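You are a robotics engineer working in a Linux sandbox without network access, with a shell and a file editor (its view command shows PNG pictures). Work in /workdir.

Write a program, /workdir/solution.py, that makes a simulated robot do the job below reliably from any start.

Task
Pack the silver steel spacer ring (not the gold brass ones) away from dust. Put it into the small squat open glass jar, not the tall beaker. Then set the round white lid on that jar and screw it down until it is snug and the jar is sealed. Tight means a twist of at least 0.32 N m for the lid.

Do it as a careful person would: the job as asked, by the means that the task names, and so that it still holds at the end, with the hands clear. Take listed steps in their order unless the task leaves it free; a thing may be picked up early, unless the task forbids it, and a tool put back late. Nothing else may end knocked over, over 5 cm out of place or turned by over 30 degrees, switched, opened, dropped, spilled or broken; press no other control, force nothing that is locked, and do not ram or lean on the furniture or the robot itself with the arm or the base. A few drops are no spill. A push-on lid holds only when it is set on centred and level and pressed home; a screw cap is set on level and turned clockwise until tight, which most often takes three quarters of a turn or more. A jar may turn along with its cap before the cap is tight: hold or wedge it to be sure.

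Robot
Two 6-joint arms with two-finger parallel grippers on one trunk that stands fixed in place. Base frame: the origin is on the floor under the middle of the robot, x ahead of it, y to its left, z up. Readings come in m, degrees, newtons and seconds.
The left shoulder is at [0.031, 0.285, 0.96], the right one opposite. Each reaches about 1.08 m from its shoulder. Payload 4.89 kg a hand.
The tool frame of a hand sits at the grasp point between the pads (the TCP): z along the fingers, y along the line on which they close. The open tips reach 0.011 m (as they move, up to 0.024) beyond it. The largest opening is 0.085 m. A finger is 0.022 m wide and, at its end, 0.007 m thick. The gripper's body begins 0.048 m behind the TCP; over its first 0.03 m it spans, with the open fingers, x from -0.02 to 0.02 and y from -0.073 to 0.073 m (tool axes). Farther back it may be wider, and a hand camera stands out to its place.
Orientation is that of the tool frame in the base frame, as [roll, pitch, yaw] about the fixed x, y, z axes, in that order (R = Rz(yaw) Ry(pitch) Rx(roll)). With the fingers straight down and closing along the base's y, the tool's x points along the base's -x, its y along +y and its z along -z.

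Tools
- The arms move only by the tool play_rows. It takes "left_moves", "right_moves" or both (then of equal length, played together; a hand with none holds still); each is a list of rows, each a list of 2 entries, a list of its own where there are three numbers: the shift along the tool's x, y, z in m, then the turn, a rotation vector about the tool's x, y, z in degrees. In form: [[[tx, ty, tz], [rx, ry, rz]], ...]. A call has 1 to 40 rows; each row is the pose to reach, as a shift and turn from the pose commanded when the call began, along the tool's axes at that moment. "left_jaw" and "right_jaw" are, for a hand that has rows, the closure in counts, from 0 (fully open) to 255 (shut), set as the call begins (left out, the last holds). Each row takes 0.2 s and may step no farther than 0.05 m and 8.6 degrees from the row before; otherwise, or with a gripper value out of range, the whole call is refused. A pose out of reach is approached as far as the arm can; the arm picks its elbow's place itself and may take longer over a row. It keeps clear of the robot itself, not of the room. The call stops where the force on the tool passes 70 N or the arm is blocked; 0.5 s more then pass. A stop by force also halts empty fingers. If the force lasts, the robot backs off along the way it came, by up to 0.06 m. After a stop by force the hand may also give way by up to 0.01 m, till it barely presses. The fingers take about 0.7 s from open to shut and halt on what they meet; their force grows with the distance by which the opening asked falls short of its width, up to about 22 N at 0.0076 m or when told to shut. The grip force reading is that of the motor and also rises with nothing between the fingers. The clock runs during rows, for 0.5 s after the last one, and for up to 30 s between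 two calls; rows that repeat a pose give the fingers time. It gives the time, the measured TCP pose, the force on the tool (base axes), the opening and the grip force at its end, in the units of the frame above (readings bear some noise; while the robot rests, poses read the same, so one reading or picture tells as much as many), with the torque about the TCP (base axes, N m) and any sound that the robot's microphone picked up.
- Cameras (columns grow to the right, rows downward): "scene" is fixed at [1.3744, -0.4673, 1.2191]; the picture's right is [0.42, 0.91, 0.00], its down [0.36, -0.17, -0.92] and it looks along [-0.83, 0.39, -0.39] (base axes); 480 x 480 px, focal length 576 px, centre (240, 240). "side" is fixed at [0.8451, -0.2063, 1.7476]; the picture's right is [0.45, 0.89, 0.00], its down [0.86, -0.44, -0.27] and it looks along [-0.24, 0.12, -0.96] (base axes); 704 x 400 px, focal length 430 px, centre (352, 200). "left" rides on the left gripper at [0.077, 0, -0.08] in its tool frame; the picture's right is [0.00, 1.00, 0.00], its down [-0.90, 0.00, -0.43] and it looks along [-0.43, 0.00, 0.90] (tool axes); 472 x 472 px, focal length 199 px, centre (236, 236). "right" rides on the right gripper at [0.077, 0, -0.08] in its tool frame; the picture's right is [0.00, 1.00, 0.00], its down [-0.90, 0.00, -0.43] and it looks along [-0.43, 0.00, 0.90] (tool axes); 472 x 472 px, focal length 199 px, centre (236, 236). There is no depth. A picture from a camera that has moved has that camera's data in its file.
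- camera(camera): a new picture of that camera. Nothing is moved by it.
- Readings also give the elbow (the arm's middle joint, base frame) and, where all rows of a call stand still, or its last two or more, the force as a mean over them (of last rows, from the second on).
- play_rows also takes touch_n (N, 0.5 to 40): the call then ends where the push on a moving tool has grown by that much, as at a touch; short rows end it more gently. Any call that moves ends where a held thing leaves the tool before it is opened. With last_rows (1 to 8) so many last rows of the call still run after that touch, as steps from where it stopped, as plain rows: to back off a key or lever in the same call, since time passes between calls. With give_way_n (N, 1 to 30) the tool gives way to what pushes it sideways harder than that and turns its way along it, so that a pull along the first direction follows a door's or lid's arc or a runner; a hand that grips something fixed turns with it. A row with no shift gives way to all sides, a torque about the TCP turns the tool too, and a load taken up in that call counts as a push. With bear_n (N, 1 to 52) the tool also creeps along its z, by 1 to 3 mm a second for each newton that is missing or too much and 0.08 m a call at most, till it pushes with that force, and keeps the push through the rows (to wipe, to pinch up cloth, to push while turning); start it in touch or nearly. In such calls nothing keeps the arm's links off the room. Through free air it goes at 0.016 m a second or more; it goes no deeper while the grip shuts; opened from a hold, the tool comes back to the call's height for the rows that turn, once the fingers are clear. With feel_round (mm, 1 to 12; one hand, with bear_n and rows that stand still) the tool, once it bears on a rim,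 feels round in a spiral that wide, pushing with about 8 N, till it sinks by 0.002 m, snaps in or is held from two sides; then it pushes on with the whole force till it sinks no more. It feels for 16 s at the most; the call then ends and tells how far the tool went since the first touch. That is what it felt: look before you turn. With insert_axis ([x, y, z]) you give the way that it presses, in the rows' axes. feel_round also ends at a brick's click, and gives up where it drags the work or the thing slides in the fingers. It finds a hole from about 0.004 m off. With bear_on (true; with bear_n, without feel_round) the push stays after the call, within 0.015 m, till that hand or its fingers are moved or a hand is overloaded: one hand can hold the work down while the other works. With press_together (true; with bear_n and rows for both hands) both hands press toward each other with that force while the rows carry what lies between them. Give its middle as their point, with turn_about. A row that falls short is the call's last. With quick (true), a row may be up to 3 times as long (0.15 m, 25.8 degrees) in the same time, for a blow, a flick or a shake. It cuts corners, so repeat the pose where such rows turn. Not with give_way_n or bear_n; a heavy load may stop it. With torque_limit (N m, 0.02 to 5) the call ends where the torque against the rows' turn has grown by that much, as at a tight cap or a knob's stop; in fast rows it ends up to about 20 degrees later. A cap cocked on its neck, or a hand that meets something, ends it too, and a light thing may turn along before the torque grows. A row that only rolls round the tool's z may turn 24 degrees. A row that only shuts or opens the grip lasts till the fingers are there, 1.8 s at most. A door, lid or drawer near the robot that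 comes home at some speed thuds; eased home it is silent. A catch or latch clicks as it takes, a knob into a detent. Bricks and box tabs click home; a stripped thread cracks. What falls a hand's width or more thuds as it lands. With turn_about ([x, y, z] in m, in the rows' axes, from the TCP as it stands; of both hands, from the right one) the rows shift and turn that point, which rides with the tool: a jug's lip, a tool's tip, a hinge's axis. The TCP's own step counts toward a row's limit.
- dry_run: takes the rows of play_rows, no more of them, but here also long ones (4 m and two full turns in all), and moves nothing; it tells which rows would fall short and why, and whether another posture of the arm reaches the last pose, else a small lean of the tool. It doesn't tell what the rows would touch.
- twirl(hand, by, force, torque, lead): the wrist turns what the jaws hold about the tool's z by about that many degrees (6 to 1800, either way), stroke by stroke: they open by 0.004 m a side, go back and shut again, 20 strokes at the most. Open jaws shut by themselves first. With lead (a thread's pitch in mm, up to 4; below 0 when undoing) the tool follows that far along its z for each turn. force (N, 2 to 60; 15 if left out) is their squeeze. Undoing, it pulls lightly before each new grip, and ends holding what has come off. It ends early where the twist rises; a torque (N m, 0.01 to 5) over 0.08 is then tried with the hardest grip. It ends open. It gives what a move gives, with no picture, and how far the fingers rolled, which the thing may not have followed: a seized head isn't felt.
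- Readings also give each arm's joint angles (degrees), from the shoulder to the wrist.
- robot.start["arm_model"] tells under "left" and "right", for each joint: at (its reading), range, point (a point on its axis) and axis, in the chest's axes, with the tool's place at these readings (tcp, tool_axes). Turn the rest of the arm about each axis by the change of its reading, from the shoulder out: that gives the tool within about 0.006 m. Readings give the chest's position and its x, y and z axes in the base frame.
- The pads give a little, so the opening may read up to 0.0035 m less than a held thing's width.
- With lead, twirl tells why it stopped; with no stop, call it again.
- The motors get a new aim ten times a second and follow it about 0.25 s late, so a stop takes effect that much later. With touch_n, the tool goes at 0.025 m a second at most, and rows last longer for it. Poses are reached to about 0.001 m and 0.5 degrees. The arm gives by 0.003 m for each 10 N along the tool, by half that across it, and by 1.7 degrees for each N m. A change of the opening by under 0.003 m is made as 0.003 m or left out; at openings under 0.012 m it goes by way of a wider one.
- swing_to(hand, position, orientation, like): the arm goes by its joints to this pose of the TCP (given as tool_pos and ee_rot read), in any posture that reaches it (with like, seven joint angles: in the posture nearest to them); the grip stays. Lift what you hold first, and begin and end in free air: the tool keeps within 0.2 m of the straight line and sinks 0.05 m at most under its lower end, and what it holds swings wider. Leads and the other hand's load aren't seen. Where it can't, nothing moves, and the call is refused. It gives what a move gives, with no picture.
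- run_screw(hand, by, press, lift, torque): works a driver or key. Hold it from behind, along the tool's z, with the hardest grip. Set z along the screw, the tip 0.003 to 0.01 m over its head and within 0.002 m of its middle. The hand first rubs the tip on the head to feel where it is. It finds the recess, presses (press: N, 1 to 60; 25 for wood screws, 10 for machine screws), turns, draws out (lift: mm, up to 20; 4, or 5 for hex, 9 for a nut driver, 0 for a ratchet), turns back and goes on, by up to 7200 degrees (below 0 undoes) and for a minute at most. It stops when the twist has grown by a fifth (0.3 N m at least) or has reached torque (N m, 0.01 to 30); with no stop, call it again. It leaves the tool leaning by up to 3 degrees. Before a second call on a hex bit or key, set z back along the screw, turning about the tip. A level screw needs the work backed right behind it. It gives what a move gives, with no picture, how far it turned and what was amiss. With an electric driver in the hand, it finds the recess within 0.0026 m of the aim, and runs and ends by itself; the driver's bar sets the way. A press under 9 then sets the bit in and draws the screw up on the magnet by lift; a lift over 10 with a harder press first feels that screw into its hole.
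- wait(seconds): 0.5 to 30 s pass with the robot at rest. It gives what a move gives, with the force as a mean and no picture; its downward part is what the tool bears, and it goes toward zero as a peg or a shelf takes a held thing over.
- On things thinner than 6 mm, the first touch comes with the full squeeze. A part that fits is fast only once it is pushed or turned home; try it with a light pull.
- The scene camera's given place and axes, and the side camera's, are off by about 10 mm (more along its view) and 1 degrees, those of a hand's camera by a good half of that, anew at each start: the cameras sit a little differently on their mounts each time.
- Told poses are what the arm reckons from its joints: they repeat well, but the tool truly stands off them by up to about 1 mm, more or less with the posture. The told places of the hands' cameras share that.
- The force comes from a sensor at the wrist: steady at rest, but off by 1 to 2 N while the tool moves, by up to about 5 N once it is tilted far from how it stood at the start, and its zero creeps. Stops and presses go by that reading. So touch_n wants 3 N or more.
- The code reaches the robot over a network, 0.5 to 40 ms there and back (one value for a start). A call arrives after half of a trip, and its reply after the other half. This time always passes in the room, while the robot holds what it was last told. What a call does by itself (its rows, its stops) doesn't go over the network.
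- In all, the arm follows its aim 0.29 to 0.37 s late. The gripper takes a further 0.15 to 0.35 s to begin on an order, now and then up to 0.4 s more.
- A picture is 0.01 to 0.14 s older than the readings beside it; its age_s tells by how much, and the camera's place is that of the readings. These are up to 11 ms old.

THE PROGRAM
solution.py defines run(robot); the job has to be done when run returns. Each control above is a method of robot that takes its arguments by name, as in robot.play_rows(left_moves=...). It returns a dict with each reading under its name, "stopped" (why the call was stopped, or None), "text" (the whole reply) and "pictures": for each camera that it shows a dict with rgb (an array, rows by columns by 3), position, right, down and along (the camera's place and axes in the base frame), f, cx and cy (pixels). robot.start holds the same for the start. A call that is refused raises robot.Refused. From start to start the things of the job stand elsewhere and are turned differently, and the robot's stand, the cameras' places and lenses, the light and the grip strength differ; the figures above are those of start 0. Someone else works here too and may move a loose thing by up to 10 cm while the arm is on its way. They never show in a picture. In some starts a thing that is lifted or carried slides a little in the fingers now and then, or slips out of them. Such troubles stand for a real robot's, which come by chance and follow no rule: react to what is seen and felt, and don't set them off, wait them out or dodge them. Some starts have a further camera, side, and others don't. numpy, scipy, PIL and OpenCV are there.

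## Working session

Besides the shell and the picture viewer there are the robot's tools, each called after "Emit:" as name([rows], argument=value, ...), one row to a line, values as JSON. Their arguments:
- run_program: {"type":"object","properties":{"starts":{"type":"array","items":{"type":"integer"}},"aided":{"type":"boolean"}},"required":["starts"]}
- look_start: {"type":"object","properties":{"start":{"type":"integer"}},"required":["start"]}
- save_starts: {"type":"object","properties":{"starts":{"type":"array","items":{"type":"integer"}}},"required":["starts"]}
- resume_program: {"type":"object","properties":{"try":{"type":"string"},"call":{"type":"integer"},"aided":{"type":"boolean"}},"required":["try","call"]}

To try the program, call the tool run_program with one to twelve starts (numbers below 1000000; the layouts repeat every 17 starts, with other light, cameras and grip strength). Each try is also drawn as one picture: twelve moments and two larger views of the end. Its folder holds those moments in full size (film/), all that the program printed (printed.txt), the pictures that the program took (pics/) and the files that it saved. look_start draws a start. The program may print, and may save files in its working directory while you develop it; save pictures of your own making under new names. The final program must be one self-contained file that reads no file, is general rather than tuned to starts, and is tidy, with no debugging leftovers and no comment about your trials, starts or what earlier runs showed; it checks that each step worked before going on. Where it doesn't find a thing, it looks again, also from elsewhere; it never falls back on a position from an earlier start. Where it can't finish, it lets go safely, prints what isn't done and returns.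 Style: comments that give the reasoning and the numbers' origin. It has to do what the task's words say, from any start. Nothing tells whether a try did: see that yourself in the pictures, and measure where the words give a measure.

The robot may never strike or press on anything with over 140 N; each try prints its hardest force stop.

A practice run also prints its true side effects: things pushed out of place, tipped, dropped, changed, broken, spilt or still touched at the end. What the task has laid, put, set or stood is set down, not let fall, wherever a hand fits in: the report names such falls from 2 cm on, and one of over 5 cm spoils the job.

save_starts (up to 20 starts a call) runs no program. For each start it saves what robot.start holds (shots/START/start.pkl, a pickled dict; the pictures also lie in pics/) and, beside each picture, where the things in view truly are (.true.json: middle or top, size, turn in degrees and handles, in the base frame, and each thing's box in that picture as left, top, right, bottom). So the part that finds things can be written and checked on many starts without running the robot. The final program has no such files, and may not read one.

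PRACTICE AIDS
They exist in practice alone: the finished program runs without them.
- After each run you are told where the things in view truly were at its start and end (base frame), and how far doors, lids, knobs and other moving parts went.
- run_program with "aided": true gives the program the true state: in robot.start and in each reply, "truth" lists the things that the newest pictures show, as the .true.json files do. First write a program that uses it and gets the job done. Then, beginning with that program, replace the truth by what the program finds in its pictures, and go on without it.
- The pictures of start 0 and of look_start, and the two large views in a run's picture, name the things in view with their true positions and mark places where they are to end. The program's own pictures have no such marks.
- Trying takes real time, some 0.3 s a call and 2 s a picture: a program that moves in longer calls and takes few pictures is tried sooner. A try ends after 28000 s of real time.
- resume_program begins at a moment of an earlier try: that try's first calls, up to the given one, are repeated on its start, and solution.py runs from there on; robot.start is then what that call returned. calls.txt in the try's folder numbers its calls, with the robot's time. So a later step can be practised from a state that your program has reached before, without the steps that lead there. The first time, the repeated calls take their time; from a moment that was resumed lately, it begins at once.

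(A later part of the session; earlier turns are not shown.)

```bash
cd /workdir; sed -n 1,420p src/d_job.py
```

```text
# ------------------------------------------------------------------------------ moving, looking

def apart(first, second):
    """The least gap between two sets of spheres."""
    return (cdist(first[:, :3], second[:, :3]) - first[:, 3:] - second[:, 3]).min()


class Workplace:
    """Both arms at the bench: clear ways through the room, and the search for the things."""

    def __init__(self, robot):
        self.robot = robot
        self.arms = Arm(robot, "left"), Arm(robot, "right")
        self.bench = Bench()
        self.wanted = [SPACER, ON_EDGE, LID, UPTURNED, JAR]      # what to watch for in every scan
        self.hints = []                            # (promise, thing, place) not yet seen from close
        self.scanned = []
        self.lost_at = None                        # where the search for a lost thing began
        self.missed_at = None                      # where a last look did not see its thing

    def other(self, arm):
        return self.arms[arm is self.arms[0]]

    def gap(self, arm, pose, opening, flipped=False, load=None, without=None, avoid=None):
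        """The room that the arm has in a pose; -1 if it is out of reach or cuts into the bench."""
        bench, spheres = self.bench, arm.spheres(pose, flipped, opening, load)
        if spheres is None:
            return -1
        # Only the hand that holds the jar may hang below the bench top, and only beyond its edge.
        low = spheres[spheres[:, 2] - spheres[:, 3] < bench.z - 0.002]
        if len(low) and not (flipped and (bench.inland[bench.grid.index(low)] < -low[:, 3] - 0.008).all()):
            return -1
        # The other arm's shoulder circles round its base; the robot keeps 22 cm from that axis.
        aside = np.linalg.norm(spheres[:, :2] - self.other(arm).base[:2], axis=1) - spheres[:, 3]
        room = min(bench.gaps(spheres, without).min(), aside.min() - 0.22)
        return room if avoid is None else min(room, apart(spheres, avoid))

    def drawn_in(self, arm, pose):
        """The pose, moved toward the arm's base as far as it takes to be in reach (15 cm at most)."""
        for _ in range(30):
            if arm.posture(pose, arm.flipped):
                break
            pose = shifted(pose, -0.005 * direction(arm.bearing(pose)))
        return pose

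    def follow(self, arm, path):
        """Go along a path. The way is felt where the map leaves under 2 cm of room, and on the way
        down to the jar's level, since someone may have moved the jar under the hand."""
        def is_tight(stretch):
            before, pose = stretch
            return (pose[2] < min(self.bench.z + 0.09, before[2] - 0.005)
                    or self.gap(arm, pose, arm.opening, arm.flipped) < 0.02)

        way = [arm.pose, *path]
        try:
            for tight, stretches in groupby(zip(way, path), is_tight):
                arm.go(*(pose for _, pose in stretches), **({"step": 0.005, "touch_n": 6} if tight else {}))
        except Hitch:
            if not arm.load or arm.has_load():     # something is in the way: note it and go back
                self.bench.note_touch(arm.now())
                reached = np.argmin([np.linalg.norm((pose - arm.pose) * (1, 1, 1, .002, .002, .002)) for pose in way])
                arm.move(*way[max(reached - 2, 0):max(reached, 1)][::-1], step=0.01)
            raise

    def cross(self, arm, target, least):
        """Go to a pose along a straight track, at the height `least` or, where the map asks for
        it, as much higher as leaves 15 mm to spare (less near an end that has less itself).

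        Nothing in the map overhangs, so going straight up or down is as clear as its lower end.
        """
        avoid = self.other(arm).now()

        def room(pose, z):
            pose = self.drawn_in(arm, np.r_[pose[:2], z, pose[3:]])
            return self.gap(arm, pose, arm.opening, arm.flipped, arm.load, avoid=avoid)

        ends = [(end, max(0.003, room(end, end[2]))) for end in (arm.pose, target)]
        track = [arm.pose] + between([arm.pose, np.r_[target[:2], arm.pose[2], target[3:]]], 0.02, 8)
        levels = []
        for pose in track:
            spare = min(0.015, *(own + 0.2 * np.linalg.norm(pose[:2] - end[:2]) - 0.001 for end, own in ends))
            rooms = {}
            for z in self.bench.z + np.arange(least, 0.45, 0.015):
                rooms[z] = room(pose, z)
                if rooms[z] > spare:
                    break
            levels.append(max(rooms, key=rooms.get))
        # Ramps of 45 degrees begin a step early, since the lagging arm cuts corners.
        levels[0], levels[-1] = max(levels[0], arm.pose[2] - 0.02), max(levels[-1], target[2] - 0.02)
        steps = abs(np.subtract.outer(np.arange(len(track)), np.arange(len(track))))
        levels = (levels - 0.02 * np.maximum(steps - 1, 0)).max(1)
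        if min(map(room, track, levels)) < 0.001:
            raise Hitch(f"no clear way for the {arm.name} arm")
        track = [np.r_[pose[:2], z, pose[3:]] for pose, z in zip(track, levels)]
        self.follow(arm, [self.drawn_in(arm, pose) for pose in between([arm.pose, *track, target], 0.03, 8.1)])

    def rest_pose(self, arm, avoid):
        """A place to wait: drawn in, above all that is mapped and away from the spheres `avoid`."""
        poses = [np.r_[(arm.base + reach * direction(-arm.side * outward))[:2], self.bench.z + 0.33, 0, 0, 0]
                 for outward in (0, 20, -20, 40) for reach in (0.42, 0.34)]
        return max(poses, key=lambda pose: min(0.06, self.gap(arm, pose, OPEN, avoid=avoid)))

    def fold(self, arm, flipped):
        """Refold the wrist. The hand swings wide, so it is done at the place of rest."""
        rest = self.rest_pose(arm, self.other(arm).now())
        yaw = arm.bearing(rest)
        level = np.r_[rest[:3] + 0.16 * direction(yaw), yaw + 180, 0, 70]
        self.cross(arm, rest if flipped else level, 0.23)
        arm.swing(level if flipped else rest, flipped)

    def park(self, arm, avoid):
        if arm.flipped:
            self.fold(arm, False)
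        rest = self.rest_pose(arm, avoid)
        if np.linalg.norm(arm.pose[:3] - rest[:3]) > 0.01:
            self.cross(arm, rest, 0.23)

    def travel(self, arm, target, flipped=False):
        """Take an arm to a pose anywhere, after the other one has made way.

        An empty hand keeps above the tallest things on the bench, mapped or not. A load goes no
        higher than it has to, which keeps a fall short.
        """
        spheres, other = arm.spheres(target, flipped, arm.opening), self.other(arm)
        if spheres is None:
            raise Hitch(f"out of the {arm.name} arm's reach")
        if not other.load:
            self.park(other, np.r_[spheres, arm.now()])
        if arm.flipped != flipped:
            self.fold(arm, flipped)
        self.cross(arm, target, arm.pose[2] - arm.foot()[2] + LIFT if arm.load else 0.23)

    def snap(self, arm):
        picture = self.robot.camera(camera=arm.name)["pictures"][arm.name]
        return View(picture, self.bench.mounts[arm.name], arm.opening, arm.load is not None)

    def views_from(self, arm, poses):
        views = []
        for pose in poses:
            arm.go(pose)
            views.append(self.snap(arm))
        return views

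    def digest(self, views, centre, reach):
        """Calibrate on a scan, map it, and note what in it looks like a thing of the job."""
        bench = self.bench
        if not bench.calibrate(views):
            return
        bench.chart(views, centre, np.concatenate([arm.now() for arm in self.arms]))
        for thing in self.wanted:
            for score, place in sightings(thing, views, bench.z, centre, reach, 0.0015, bench.plausible):
                if score > 0.6 * thing.sure:
                    self.hints.append((min(score / thing.sure, 1.5), thing, place))

    def survey(self):
        """A first look from where the hands start, which is known to be free, leaning outward."""
        bench = self.bench
        starts = [arm.pose[:3] + 0.04 * UP for arm in self.arms]
        for outward in (0, 45):
            for arm, start in zip(self.arms, starts):
                arm.jaws(OPEN)
                pose = np.r_[start, -arm.side * outward, 0, -25]
                # Parallel views give distances whatever the camera's mount; two unequal
                # baselines rule out a match with the neighbouring hole.
                views = self.views_from(arm, [shifted(pose, (0, -arm.side * y, 0)) for y in (0.07, 0.05, 0)])
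                if bench.z is None:
                    bench.guess_level(views[1], views[::2])
                if bench.z is not None and bench.calibrate(views):
                    views = self.views_from(arm, [spun(pose, angle) for angle in range(-105, 106, 35)])
                    self.digest(views, start + 0.2 * direction(pose[3]), 0.55)
                arm.go(np.r_[start, 0, 0, 0])
            if bench.views:
                return
        raise Stuck("no bench in view")

    def scan(self, place):
        """Look at a place from all round, by rolling the hand about an axis that points at it."""
        self.scanned.append(place)
        self.hints = [hint for hint in self.hints if np.linalg.norm(hint[2] - place) > 0.06]
        arms = [arm for arm in self.arms if arm.load] or sorted(self.arms, key=lambda arm: arm.span(place))
        for arm, height, tilt in product(arms, (0.23, 0.28, 0.33), (0, 10, 20, 30, 40)):
            yaw = arm.bearing(place)
            eye = np.r_[place, self.bench.z + height] - height * np.tan(np.radians(tilt)) * direction(yaw)
            poses = [spun(np.r_[eye, yaw, 0, -tilt], angle) for angle in range(-140, 141, 35)]
            if all(self.gap(arm, pose, OPEN, load=arm.load) > 0.015 for pose in poses):
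                if not arm.load:
                    arm.jaws(OPEN)
                poses = poses[::-1] if arm.pose[3] > yaw else poses
                self.travel(arm, poses[0])
                views = self.views_from(arm, poses)
                self.digest(views, place, 0.42)
                return views
        return None

    def unexplored(self):
        """The unscanned part of the bench that is nearest to the lost or the known things, or None."""
        bench = self.bench
        cells = bench.grid.place(np.argwhere(bench.inland[::5, ::5] > 0.07) * 5)
        cells = cells[cdist(cells, [arm.base[:2] for arm in self.arms]).min(1) < 1.0]
        if self.scanned:
            cells = cells[cdist(cells, self.scanned).min(1) > 0.2]
        known = list(bench.places.values()) or [arm.pose[:2] for arm in self.arms]
        middle = np.mean(known, 0) if self.lost_at is None else self.lost_at
        return cells[np.linalg.norm(cells - middle, axis=1).argmin()] if len(cells) else None

    def search(self, forms, place):
        """Scan a place, and enter the first of a thing's forms that is clearly seen near it."""
        views, bench = self.scan(place), self.bench
        near = [hint for hint in self.hints if hint[1] in forms and np.linalg.norm(hint[2] - place) <= 0.06]
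        self.hints = [hint for hint in self.hints if not any(hint is entry for entry in near)]
        for _, thing, hinted in sorted(near, key=lambda hint: (forms.index(hint[1]), -hint[0])):
            for score, spot in sightings(thing, views, bench.z, hinted, 0.01, 0.00075)[:1]:
                if score > thing.sure:
                    bench.put(thing, spot)
                    self.hints = [hint for hint in self.hints if hint[1] not in forms]
                    return

    def locate(self, thing):
        """The form in which a thing is on the map. If it is not, scan likely places, then new ground."""
        forms, attempt = forms_of(thing), 0
        while not any(form in self.bench.places for form in forms):
            hints = [hint for hint in self.hints if hint[1] in forms]
            # A sure sighting in the usual form goes before all in the other.
            promise, _, place = max(hints, key=lambda hint: (hint[1] is forms[0] and hint[0] > 1, hint[0]),
                                    default=(0, None, None))
            if promise < 0.85 and (place is None or attempt % 2) and self.unexplored() is not None:
                place = self.unexplored()
            attempt += 1
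            if place is None or attempt > 14:
                raise Stuck(f"the {thing.name} was not found")
            self.search(forms, place)
        return next(form for form in forms if form in self.bench.places)

    def find(self, thing):
        return self.bench.places[self.locate(thing)]

    def forget(self, thing, place):
        """A thing is not where it was thought to be; the search for it begins at this place."""
        self.bench.places.pop(thing, None)
        self.hints = [hint for hint in self.hints if hint[1] not in forms_of(thing)]
        self.lost_at, self.scanned = np.array(place[:2]), []
        self.hints.append((2.0, forms_of(thing)[0], self.lost_at))

    def viewpoint(self, arm, pose, thing, flipped):
        """A pose near the given one from which the camera has a clear view of a thing, or None.

        A view is the more exact the nearer and the steeper it is. A hand with a load may look
        from beside the jar, without lifting the load any higher.
        """
        top = np.r_[self.bench.places[thing], self.bench.z + thing.edges[0][1]]
        # The picture begins 25 degrees outside the tool's axis. The mask's last rows lie 25 and
        # 31 degrees inside it, and its gap reaches to 62.
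        limit = 24 if arm.load else 60 if arm.opening == OPEN else 30
        lowest = LIFT - LID_SEAT if arm.load else 0.08 if flipped else 0.035
        avoid, choices = self.other(arm).now() if self.other(arm).load else None, []
        for rise in np.arange(lowest, 0.25, 0.015):
            for back in (0, 0.025, 0.05, 0.075):
                eye = shifted(above(pose, rise), back * direction(pose[3]))
                ray = top - eye[:3] - axes(eye) @ CAMERA
                length, (aside, _, ahead) = np.linalg.norm(ray), axes(eye).T @ ray
                middle, half = np.degrees([np.arctan2(-aside, ahead), (thing.radius + 0.003) / length])
                if half - 24 < middle < limit - half:
                    choices.append((length ** 3 / ray[2] ** 2 + back / 2, rise, eye, ray))
        choices.sort(key=lambda choice: choice[0])
        for spare, (_, rise, eye, ray) in product((0.015, 0.005), choices):
            cone = np.array([[*(top - part * ray), 0.004 + 0.6 * thing.radius * (1 - part)]
                             for part in np.linspace(0.05, 0.9, 40)])
            room = [self.gap(arm, place, arm.opening, flipped, arm.load, avoid=avoid)
                    for place in (eye, above(pose, max(rise, 0.02)))]
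            if self.bench.gaps(cone, thing).min() > 0 and room[0] > spare and room[1] > 0:
                return eye
        return None

    def sight(self, arm, pose, thing, flipped=False):
        """Go above a pose, with a last look at the thing there. Returns the pose as that look
        corrects it, or None if the thing has gone. The level hand's look is too flat to correct by,
        and the standing spacer has no edge to go by."""
        place, eye = self.bench.places[thing], self.viewpoint(arm, pose, thing, flipped)
        self.travel(arm, above(pose, 0.055) if eye is None else eye, flipped)
        if eye is not None:
            seen = sightings(thing, [self.snap(arm)], self.bench.z, place, 0.008, 0.0005)
            if not seen or seen[0][0] < 0.65 * thing.sure:
                # If a scan has found it again where a look missed it, the look is at fault.
                if self.missed_at is None or np.linalg.norm(self.missed_at - place) > 0.005:
                    self.missed_at = place
                    self.forget(thing, place)
                    return None
            elif not flipped and thing is not ON_EDGE:
                # Scan and look are each good to 1 or 2 mm; where they agree, their mean is best.
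                # Where not, the thing has shifted, or a flat look at the clear jar has erred.
                shift = seen[0][1] - place
                shift *= 0.5 if np.linalg.norm(shift) < 0.004 else 0 if thing is JAR else 1
                self.bench.put(thing, place + shift)
                pose = shifted(pose, np.r_[shift, 0])
            over = above(pose, max(eye[2] - pose[2], 0.02))
            self.follow(arm, between([arm.pose, np.r_[eye[:2], over[2], eye[3:]], over], 0.02, 8))
        return pose

    def back_off(self, arm, rise):
        """Leave along the line of approach."""
        arm.go(*(self.drawn_in(arm, above(arm.pose, part)) for part in (0.015, (0.015 + rise) / 2, rise)), step=0.02)

    def is_free(self, spot):
        """Whether all else is at least 6 cm from a place, which leaves room for the fingers."""
        return self.bench.gaps(np.array([[*spot, self.bench.z + 0.01, 0]]), CAPPED)[0] > 0.06

    def free_spots(self, near):
        """Bare places for a thing, 2 cm apart and 4.5 cm from the bench's edge, the nearest first."""
        spots = self.bench.grid.place(np.argwhere(self.bench.inland[::5, ::5] > 0.045) * 5)
        return filter(self.is_free, spots[np.argsort(np.linalg.norm(spots - near[:2], axis=1))[:1500]])


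# ----------------------------------------------------------------------------------------- job

class Job(Workplace):
    """The steps of the task, each of which checks its own result."""

    PLAY = 0.011           # the jaws open this much wider than a thing to go round it
    HOLD_HEIGHT = 0.021    # of the pads that hold the jar; its wall is straight up to 3 cm
    STROKE = 70            # the turn of the lid in one grip; more would bring the hands together

    def __init__(self, robot):
        super().__init__(robot)
        self.lid_fell_by_jar = False
        self.jar_home = None                       # where the jar was first seen, and is to end

    def pinch(self, thing, place, yaw, tilt, height=0.0):
        """The pose for a thing at a place with its foot at a height, pinched at the fingertips.

        A tilted hand holds it near the pads' lower corner, where they reach farthest down.
        """
        pose = np.r_[np.zeros(3), yaw, 0, -tilt]
        frame, tip = axes(pose), fingertip(2 * thing.radius)
        pose[:2] = place - (frame @ (0.008 * np.clip(tilt / 35, -1, 1), 0, tip))[:2]
        pose[2] = self.bench.z + height + thing.grip - (frame @ (0.011 * np.sign(tilt), 0, tip))[2]
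        return pose

    def best_pinch(self, arm, thing, place, tilt, height, without, wish=None):
        """The pinch with most room along its line of approach: (room up to 15 mm, pose).

        Of equals, the yaw nearest to the wish is taken, or else to the middle of the wrist's range.
        """
        best, middle = (-1, None), arm.bearing(place) - 9 * arm.side
        wish = middle if wish is None else wish
        for yaw in sorted(middle + np.arange(-165, 166, 5), key=lambda yaw: abs(wrap(yaw - wish))):
            pose = self.pinch(thing, place, yaw, tilt, height)
            room = 0.015
            for rise in (0, 0.08, 0.015, 0.035, 0.055):
                if room > best[0] + 0.0005:
                    room = min(room, self.gap(arm, above(pose, rise), 2 * thing.radius + self.PLAY, without=without))
            if room > best[0] + 0.0005:
                best = room, pose
        return best

    def plan_carry(self, thing, target, height, least=-0.003):
        """The arm and pinch for taking a thing to a place with the least room given, or None; the
        map is about 3 mm too fat. The hand keeps its tilt on the way, so that the thing stays
        level; 10 degrees of tilt are worth 1.5 mm of room."""
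        place, best, plan = self.bench.places[thing], least - 0.006, None
        for tilt in (0, 10, 20, -10, 25, 30, -20, 40, -30, -40):
            for arm in sorted(self.arms, key=lambda arm: max(arm.span(place), arm.span(target))):
                if 0.015 - 0.00015 * abs(tilt) > best:
                    room, pose = self.best_pinch(arm, thing, place, tilt, 0, thing)
                    if room > least:
                        room = min(room, self.best_pinch(arm, thing, target, tilt, height, JAR if height else thing)[0])
                    if room > least and room - 0.00015 * abs(tilt) > best:
                        best, plan = room - 0.00015 * abs(tilt), (arm, pose)
        return plan

    def grasp(self, arm, thing, pose):
        """Pinch a thing on the bench. Beside a flat one the open tips first touch the bench, which
        shows that they stand on either side of it and tells their height."""
        bench, width = self.bench, 2 * thing.radius
        arm.jaws(width + self.PLAY)
        pose = self.sight(arm, pose, thing)
        if pose is None:
            raise Hitch(f"the {thing.name} has been moved")
        place, slack = bench.places[thing], 0.003 if bench.felt else 0.007
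        bench.was_bare |= bench.bare & (bench.heights == 0)
        if thing is ON_EDGE:
            bench.tried = np.r_[bench.tried, [place]]
        self.forget(thing, place)
        if thing is CAPPED:
            error = None if arm.move(above(pose, 0.015), pose, step=0.005, touch_n=5) else 0
        elif arm.move(above(pose, 0.015), step=0.005, touch_n=5):
            error = None
        else:
            drop = thing.grip + (fingertip(width) - fingertip(arm.opening)) * -axes(pose)[2, 2]
            error = arm.feel_down(shifted(pose, -drop * UP), slack)
        if error is None or error > slack:
            bench.note_touch(arm.now())
            raise Hitch(f"the fingers did not come down beside the {thing.name}")
        bench.clear_bumps()
        arm.go(shifted(pose, error * UP), step=0.004)
        arm.jaws(0)
        if not arm.grips(thing):
            raise Hitch(f"the jaws missed the {thing.name}")
        arm.take_up(thing, np.r_[place, bench.z + error])
        if not bench.felt:
            bench.felt_at(bench.z + error)

    def pick(self, arm, thing, pose):
        self.grasp(arm, thing, pose)
        self.back_off(arm, LIFT)

    def pose_for_load(self, arm, place, height):
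        """The pose that stands the load level at a height over a place. The jar is approached
        camera first; what is set down on the bench is turned as little as may be."""
        thing, foot, tilt, _ = arm.load
        wish = heading(arm.pose[:2] - place) if height else arm.pose[3]
        pose = self.best_pinch(arm, thing, place, tilt, height, JAR if height else None, wish)[1]
        if pose is None:
            raise Hitch(f"the {arm.name} hand cannot bring the {thing.name} there")
        return np.r_[np.r_[place, self.bench.z + height] - axes(pose) @ foot, pose[3:]]

    def check_load(self, arm):
        if not arm.has_load():
            raise Hitch(f"the {arm.load.thing.name} slipped out")
```

```bash
cd /workdir; sed -n 420,820p src/d_job.py
```

```text
            raise Hitch(f"the {arm.load.thing.name} slipped out")

    def release(self, arm, rise):
        arm.jaws(OPEN if arm.flipped else 2 * arm.load.thing.radius + self.PLAY)
        arm.load = None
        self.back_off(arm, rise)

    def set_down(self, arm, spot):
        """Stand the load on the bench; the jaws open only once it bears there."""
        thing = arm.load.thing
        pose = self.pose_for_load(arm, spot, 0)
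        self.travel(arm, shifted(pose, LIFT * UP))
        if arm.feel_down(pose, 0.004) is None:
            arm.feel_down(shifted(pose, -0.012 * UP), 0.006)
        self.check_load(arm)
        self.bench.put(thing, arm.foot()[:2])
        self.release(arm, 0.07)

    def carry(self, thing, spot):
        """Move a thing to another place on the bench; False if no arm can."""
        plan = self.plan_carry(thing, spot, 0)
        if plan:
            self.pick(plan[0], thing, plan[1])
            self.set_down(plan[0], spot)
        return plan is not None

    def bring_over_jar(self, thing, height):
        """Fetch a thing and hold it 15 mm above the pose that puts its foot at a height on the
        jar's axis. Returns the arm and that pose."""
        plan = self.plan_carry(thing, self.find(JAR), height)
        if plan is None:
            self.relay(thing)
            # Map and hand together may be drawn 15 mm too fat; the last resort is to feel for room.
            plan = self.plan_carry(thing, self.find(JAR), height, -0.015)
        if plan is None:
            self.bench.clear_bumps()
            self.forget(thing, self.find(thing))
            raise Hitch(f"no way to take the {thing.name} to the jar")
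        arm = plan[0]
        self.pick(arm, thing, plan[1])
        for _ in range(3):
            pose = self.sight(arm, self.pose_for_load(arm, self.find(JAR), height), JAR)
            self.check_load(arm)
            if pose is not None:
                arm.go(above(pose, 0.015), step=0.005, touch_n=5)
                return arm, pose
        raise Hitch("the jar is not where it was seen")

    def relay(self, thing):
        """No arm reaches both a thing and the jar: set it down where the jar's arm can take it."""
        place, jar = self.bench.places[thing], self.bench.places[JAR]
        spots = [spot for spot in self.free_spots((place + jar) / 2)
                 if max(arm.span(spot) for arm in self.arms) < 0.95][:40:8]
        any(self.carry(thing, spot) for spot in spots)

    def look_into_jar(self):
        """Scan the jar afresh and tell its filling."""
        if JAR in self.bench.places:
            self.forget(JAR, self.bench.places[JAR])
        return self.bench.filling(self.find(JAR))

    def pack(self):
        """Put the spacer in the jar. The fingers are too wide for its mouth, so they go down to
        the rim, with the spacer already in the neck, and open there."""
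        bench, filling = self.bench, self.look_into_jar()
        if self.jar_home is None:
            self.jar_home = bench.places[JAR]
        # A spacer that has slipped out may have fallen in by itself.
        if filling < 100 and np.linalg.norm(self.find(SPACER) - bench.places[JAR]) > JAR.radius:
            spacer = self.locate(SPACER)
            arm, pose = self.bring_over_jar(spacer, JAR.height - spacer.grip)
            # Shut on the spacer's flat faces, the fingers would fit the mouth and feel no rim.
            error = arm.feel_down(pose, 0.006) if arm.width > 0.02 else 0
            self.check_load(arm)
            if error is None or error > 0.003:
                self.back_off(arm, 0.04)
                raise Hitch("the spacer did not enter the jar's mouth")
            arm.go(shifted(pose, (max(error, 0) + 0.001) * UP), step=0.004)
            self.release(arm, 0.05)
            if self.look_into_jar() < -100:
                self.forget(SPACER, pose)
                raise Hitch("the spacer is not in the jar")
        bench.places.pop(SPACER, None)

    def quarter_turns(self, place, yaw):
        """The poses for turning the lid over at a place, for each of the two quarter turns.

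        The hand pitches from 35 degrees, camera down, to -55. The lid's corners swing on a radius
        of 23 mm, so its middle goes up to 28 mm. In between, the lid stands on its edge.
        """
        middle = np.r_[place, self.bench.z + LID.height / 2]
        first, last = self.pinch(LID, place, yaw, 35), self.pinch(LID, place, yaw, -55)
        raised, standing = (0.028 - LID.height / 2) * UP, (LID.radius - LID.height / 2) * UP
        up = [shifted(pitched(first, -angle, middle), raised) for angle in np.linspace(0, 90, 16)]
        down = [shifted(pitched(last, angle, middle), raised) for angle in np.linspace(90, 0, 16)]
        return ([first, *up, shifted(up[-1], standing - raised)],
                [shifted(down[0], standing - raised), *down, last])

    def turn_over(self):
        """Turn an upturned lid, on the nearest spot that has room for the swinging hand."""
        place = self.bench.places[UPTURNED]
        for spot in chain([place], islice(self.free_spots(place), 0, 600, 5)):
            for arm in sorted(self.arms, key=lambda arm: arm.span(spot)):
                for angle in sorted(range(-150, 151, 15), key=lambda angle: abs(abs(angle) - 90)):
                    first, second = self.quarter_turns(spot, arm.bearing(spot) + angle)
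                    poses = [first[-1], above(first[0], 0.08), second[-1], above(second[-1], 0.07), *first[::2]]
                    if (all(self.gap(arm, pose, OPEN, without=UPTURNED) > 0.008 for pose in poses)
                            and (spot is place or self.carry(UPTURNED, spot))):
                        self.grasp(arm, UPTURNED, first[0])
                        shift = arm.pose[:3] - first[0][:3]
                        return self.roll_lid(arm, *([shifted(pose, shift) for pose in way] for way in (first, second)))
        raise Stuck("no room to turn the lid over")

    def roll_lid(self, arm, first, second):
        """Carry out the quarter turns. The open fingers stay on both sides of the standing lid."""
        for way in first, second:
            if way is second:
                arm.go(*(shifted(pose, way[0][:3] - way[1][:3]) for pose in way[-2:0:-1]))
                arm.jaws(0)
                if not arm.grips(LID):
                    raise Hitch("the lid fell over")
            arm.go(*way[1:-1], step=0.01)
            arm.feel_down(way[-1], 0.003)
            arm.jaws(2 * LID.radius + self.PLAY)
            arm.load = None
        self.back_off(arm, 0.07)

    def lid_lies_seated(self):
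        """The lid slipped out beside the jar: feel with shut fingers whether it lies on the mouth.

        True if it fell right onto the thread. Lying there in any other way, it is taken off.
        """
        jar, bench = self.bench.places[JAR], self.bench
        choices = [(*self.best_pinch(arm, LID, jar, tilt, JAR.height, JAR), arm)
                   for tilt in (0, 10, 20, 30) for arm in self.arms]
        _, pose, arm = max(choices, key=lambda choice: round(choice[0], 3))
        if pose is None:
            return False
        arm.jaws(0)
        self.travel(arm, above(pose, 0.045))
        # Shut tips reach 2 mm farther, so in this pose they would be 1 mm above the jar's rim.
        touched = arm.move(shifted(pose, 0.045 * UP), shifted(pose, -0.006 * UP), step=0.0015, touch_n=4)
        top = arm.pose[2] - pose[2] + JAR.height + 0.001
        self.back_off(arm, 0.04)
        self.lid_fell_by_jar = False
        if not touched or abs(top - CAPPED.height) < 0.002:
            return bool(touched)
        arm.jaws(0.07)
        arm.move(above(pose, 0.015), pose, step=0.004, touch_n=5)
        arm.jaws(0)
        if arm.width > 0.008:
            arm.take_up(LID, np.r_[jar, bench.z + JAR.height - 0.012])     # it may hang that far in
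            self.back_off(arm, 0.035)
        raise Hitch("the lid lay askew on the jar")

    def seat(self, arm, pose):
        """Lower the lid until it sinks past the jar's rim onto the thread; tells whether it did.

        It may have slid up or down in the fingers, so the rim is first felt with the lid 1 cm off
        centre. It has only about a millimetre of play. Rubbed over the rim it would drag the light
        jar along, so it hops over a honeycomb of points, farthest along the pads, where the jaws
        have not centred it.
        """
        rim, aside = JAR.height - LID_SEAT, 0.01 * direction(pose[3])
        arm.go(shifted(arm.pose, aside))
        slide = arm.feel_down(shifted(pose, aside + rim * UP), 0.012)
        self.check_load(arm)
        comb = [0.0012 * (i + j / 2) + 0.00104j * j for i in range(-6, 7) for j in range(-3, 4)]
        for hop in sorted(comb, key=lambda hop: np.hypot(hop.real, 1.4 * hop.imag))[:0 if slide is None else 40]:
            spot = shifted(pose, abs(hop) * direction(pose[3] + np.angle(hop, deg=True)) + slide * UP)
            arm.go(shifted(arm.pose, 0.002 * UP), shifted(spot, (rim + 0.002) * UP))
            error = arm.feel_down(spot, rim)
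            self.check_load(arm)
            if error is None or error < rim / 2:
                return error is not None
        return False

    def cover(self):
        """Set the lid on the jar, and see that it stays there."""
        bench, self.wanted = self.bench, [LID, UPTURNED, JAR]
        if not (self.lid_fell_by_jar and self.lid_lies_seated()):
            if self.locate(LID) is UPTURNED:
                self.turn_over()
                if self.locate(LID) is UPTURNED:
                    raise Hitch("the lid still lies open side up")
            arm, pose = self.bring_over_jar(LID, LID_SEAT)
            weight = arm.weigh()
            if not self.seat(arm, pose):
                pose = arm.pose
                self.back_off(arm, 0.015)
                # If the thread has caught unnoticed, the jar's 0.9 N now hang from the lid.
                if arm.weigh() < weight + 0.45:
                    self.back_off(arm, 0.025)
                    raise Hitch("the lid did not settle on the jar")
                arm.feel_down(pose, 0.007)
            self.release(arm, 0.06)
        self.wanted = [CAPPED, JAR]
        bench.put(CAPPED, bench.places.pop(JAR))

    def stroke_start(self, top, holder, hold, place):
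        """The pose in which the upper hand begins a stroke, or None. Its camera keeps to the far
        side from the holding hand, whose own camera stands up beside the jar."""
        height = self.bench.z + LID_SEAT + LID.grip + fingertip(2 * LID.radius)
        avoid = holder.spheres(hold, True, 2 * JAR.radius)
        for offset in (0, 12, -12, 24, -24):
            middle = top.bearing(place) + wrap(hold[3] + offset - top.bearing(place))
            poses = [np.r_[place, height + rise, middle + part * self.STROKE, 0, 0]
                     for rise in (0, 0.06) for part in (0.5, 0, -0.5)]
            if all(self.gap(top, pose, 2 * LID.radius + self.PLAY, without=CAPPED, avoid=avoid) > 0.002
                   for pose in poses):
                return poses[0]
        return None

    def plan_hands(self, place, tilt):
        """For the jar at a place: the holding arm, its pose and the other hand's, or None.

        The holding hand has its camera on top and its tips 5 mm beyond the jar's axis. Tilted
        by 70 degrees, its fingers stay below the lid and its body above the bench.
        """
        for top in sorted(self.arms, key=lambda arm: arm.span(place)):
            holder = self.other(top)
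            for angle in sorted(range(-70, 71, 10), key=abs):
                hold = np.r_[place, self.bench.z + self.HOLD_HEIGHT, holder.bearing(place) + 180 + angle, 0, tilt]
                hold = shifted(hold, -0.015 * axes(hold)[:, 2])
                if all(self.gap(holder, shifted(hold, rise * UP), OPEN, True, without=CAPPED) > 0.008
                       for rise in (0, 0.04, 0.08)):
                    start = self.stroke_start(top, holder, hold, place)
                    if start is not None:
                        return holder, hold, start
        return None

    def inner_spots(self, jar):
        """Free places at which the jar is 2 cm within the reach of both hands."""
        for spot in self.free_spots(jar):
            spans = sorted(arm.span(spot) for arm in self.arms)
            if spans[0] < 0.9 and spans[1] < 1.0:
                yield spot

    def edge_spots(self):
        """Free places 2 to 4.5 cm from the bench's edge, within the arms' reach of 1.08 m; the
        nearest and farthest in come first. That part of the edge is scanned beforehand."""
        for scanned in False, True:
            inland = cv2.GaussianBlur(self.bench.inland, (0, 0), 8)        # the edge is straight
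            cells = (inland > 0.02) & (inland < 0.045)
            spots = self.bench.grid.place(np.argwhere(cells))
            far = cdist(spots, [arm.base[:2] for arm in self.arms]).max(1)
            order = np.argsort(far - 2 * inland[cells])
            spots = filter(self.is_free, spots[order[far[order] < 1.08]])
            if not scanned:
                self.scan(first_of(spots, "no room at the bench's edge"))
        yield from spots

    def bring_jar_between_hands(self):
        """Plan the two hands' poses; where both cannot reach the jar, first carry it to where they can.

        A level hand reaches 6 cm farther than a tilted one, but fits only at the bench's edge.
        """
        jar = self.find(CAPPED)
        plan = self.plan_hands(jar, 70) or self.plan_hands(jar, 95)
        if plan:
            return plan
        for spots, tilt in (self.inner_spots(jar), 70), (self.edge_spots(), 95):
            for spot in islice(spots, 1000):
                plan = self.plan_hands(spot, tilt)
                if plan and self.carry(CAPPED, spot):
                    return plan
        raise Hitch("no way to bring both hands to the jar")

    def screw(self, top, start):
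        """Turn the lid clockwise, stroke by stroke, until the wrist feels the twist aimed for.

        The hand sinks with the thread. It goes fast while the lid runs freely (0.04 N m), then in
        steps of 4 degrees, about 0.08 N m each, reading the twist at rest after each step.
        """
        zero, turned, seated_at, peak = top.twist, 0.0, np.inf, 0.0

        def is_over():
            # Far past the seat with no more twist, the jar or the lid turns in the fingers.
            return peak >= SNUG or turned > seated_at + 100

        for _ in range(14):
            top.jaws(0)
            while not is_over() and top.pose[3] > start[3] - self.STROKE + 2:
                if not top.grips(LID):
                    raise Hitch("the upper hand does not hold the lid")
                before, free = top.pose[3], seated_at == np.inf
                angle = min(before - start[3] + self.STROKE, self.STROKE if free else 4)
                angles = np.linspace(0, angle, int(angle / 6) + 2)[1:]
                rows = [[[0, 0, PITCH * part / 360], [0, 0, part]] for part in np.r_[angles, angle]]
                stopped = top.play(rows, torque_limit=0.12 if free else 0.5)
                turned += before - top.pose[3]
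                peak = max(peak, top.twist - zero)
                if free and (stopped or peak > 0.12):
                    seated_at = turned
                if not stopped and before - top.pose[3] < angle - 2.5:     # the arm can turn no farther
                    break
            top.jaws(2 * LID.radius + self.PLAY)
            if is_over():
                break
            top.go(shifted(start, -min(PITCH * turned / 360, 0.003) * UP))
        return turned, peak

    def seal(self):
        """Hold the jar, which would otherwise turn with its lid, and screw the lid down."""
        bench = self.bench
        if self.locate(CAPPED) is JAR:             # the lid has not stayed on
            self.cover()
        holder, hold, start = self.bring_jar_between_hands()
        top = self.other(holder)
        holder.jaws(OPEN)
        hold = self.sight(holder, hold, CAPPED, flipped=True)
        if hold is None:
            raise Hitch("the jar has been moved")
        jar = bench.places[CAPPED]
        blocked = holder.move(hold, step=0.005, touch_n=6)
        if not blocked:
            holder.jaws(0)
        if blocked or not holder.grips(CAPPED):
            self.forget(CAPPED, jar)
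            raise Hitch("the holding hand missed the jar")
        holder.take_up(CAPPED, np.r_[jar, bench.z])
        bench.put(CAPPED, holder.foot()[:2])

        top.jaws(OPEN)
        start = self.sight(top, np.r_[bench.places[CAPPED], start[2:]], CAPPED)
        if start is None:
            raise Hitch("the lid is not seen on the jar")
        top.jaws(2 * LID.radius + self.PLAY)
        top.go(start, step=0.005, touch_n=5)
        turned, peak = self.screw(top, start)
        if peak < 1.15 * TIGHT:
            raise Hitch(f"the lid took only {peak:.2f} N m")
        self.wanted = [CAPPED]
        print(f"The spacer is in the jar; the lid was turned {turned:.0f} degrees, to {peak:.2f} N m.")

    def put_back(self):
        """Return the jar if it has come off its place by more than half the 5 cm allowed."""
        if np.linalg.norm(self.find(CAPPED) - self.jar_home) > 0.025 and not self.carry(CAPPED, self.jar_home):
            self.forget(CAPPED, self.find(CAPPED))
            raise Hitch("no way to take the jar to its place")

    def let_go(self):
        """Leave both hands empty and lifted; whatever they still carry is set down first."""
        for arm in sorted(self.arms, key=lambda arm: arm.flipped):
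            if arm.load and not arm.has_load():
                self.forget(arm.load.thing, arm.foot())
                if arm.load.thing is LID and JAR in self.bench.places:
                    self.lid_fell_by_jar = np.linalg.norm(arm.foot()[:2] - self.bench.places[JAR]) < 0.07
                arm.load = None
            if arm.load and arm.flipped:
                self.park(self.other(arm), arm.now())
                self.release(arm, 0.09)
            elif arm.load:
                thing, _, tilt, _ = arm.load
                spots = (spot for spot in self.free_spots(arm.pose)
                         if self.best_pinch(arm, thing, spot, tilt, 0, None)[0] > 0.01)
                spot = first_of(spots, f"no room to set the {thing.name} down")
                self.set_down(arm, spot)
                self.forget(thing, spot)           # whatever went wrong may have upset it
            else:
                if arm.shut:
                    arm.jaws(OPEN if arm.flipped else min(OPEN, max(arm.width, 0.02) + self.PLAY))
                if arm.pose[2] < self.bench.z + 0.1:
                    self.back_off(arm, self.bench.z + 0.13 - arm.pose[2])

    def insist(self, step):
        """Do a step; after a hitch, put things in order and begin it again."""
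        for attempt in range(12):
            try:
                self.let_go()
                if attempt and JAR in self.bench.places and not self.lid_fell_by_jar:
                    self.forget(JAR, self.bench.places[JAR])       # it may be what was in the way
                return step()
            except (Hitch, self.robot.Refused) as hitch:
                print(f"Once more: {hitch}")
        raise Stuck("twelve attempts failed")

    def withdraw(self):
        """Empty the hands and take them away from the bench."""
        try:
            if self.bench.z is not None:
                self.let_go()
                for arm in self.arms:
                    self.park(arm, self.other(arm).now())
        except Exception as trouble:
            print(f"The hands stay where they are: {trouble}")


def run(robot):
    job = Job(robot)
    steps = [("putting the spacer in the jar", job.pack), ("setting the lid on", job.cover),
             ("screwing the lid tight", job.seal), ("putting the jar back", job.put_back)]
    try:
        job.survey()
        while steps:
            job.insist(steps[0][1])
            steps.pop(0)
    except Exception as trouble:                   # whatever it was, the hands must still let go
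        print(f"Stopped: {trouble}. Not done: {', '.join(name for name, _ in steps)}.")
    job.withdraw()
```

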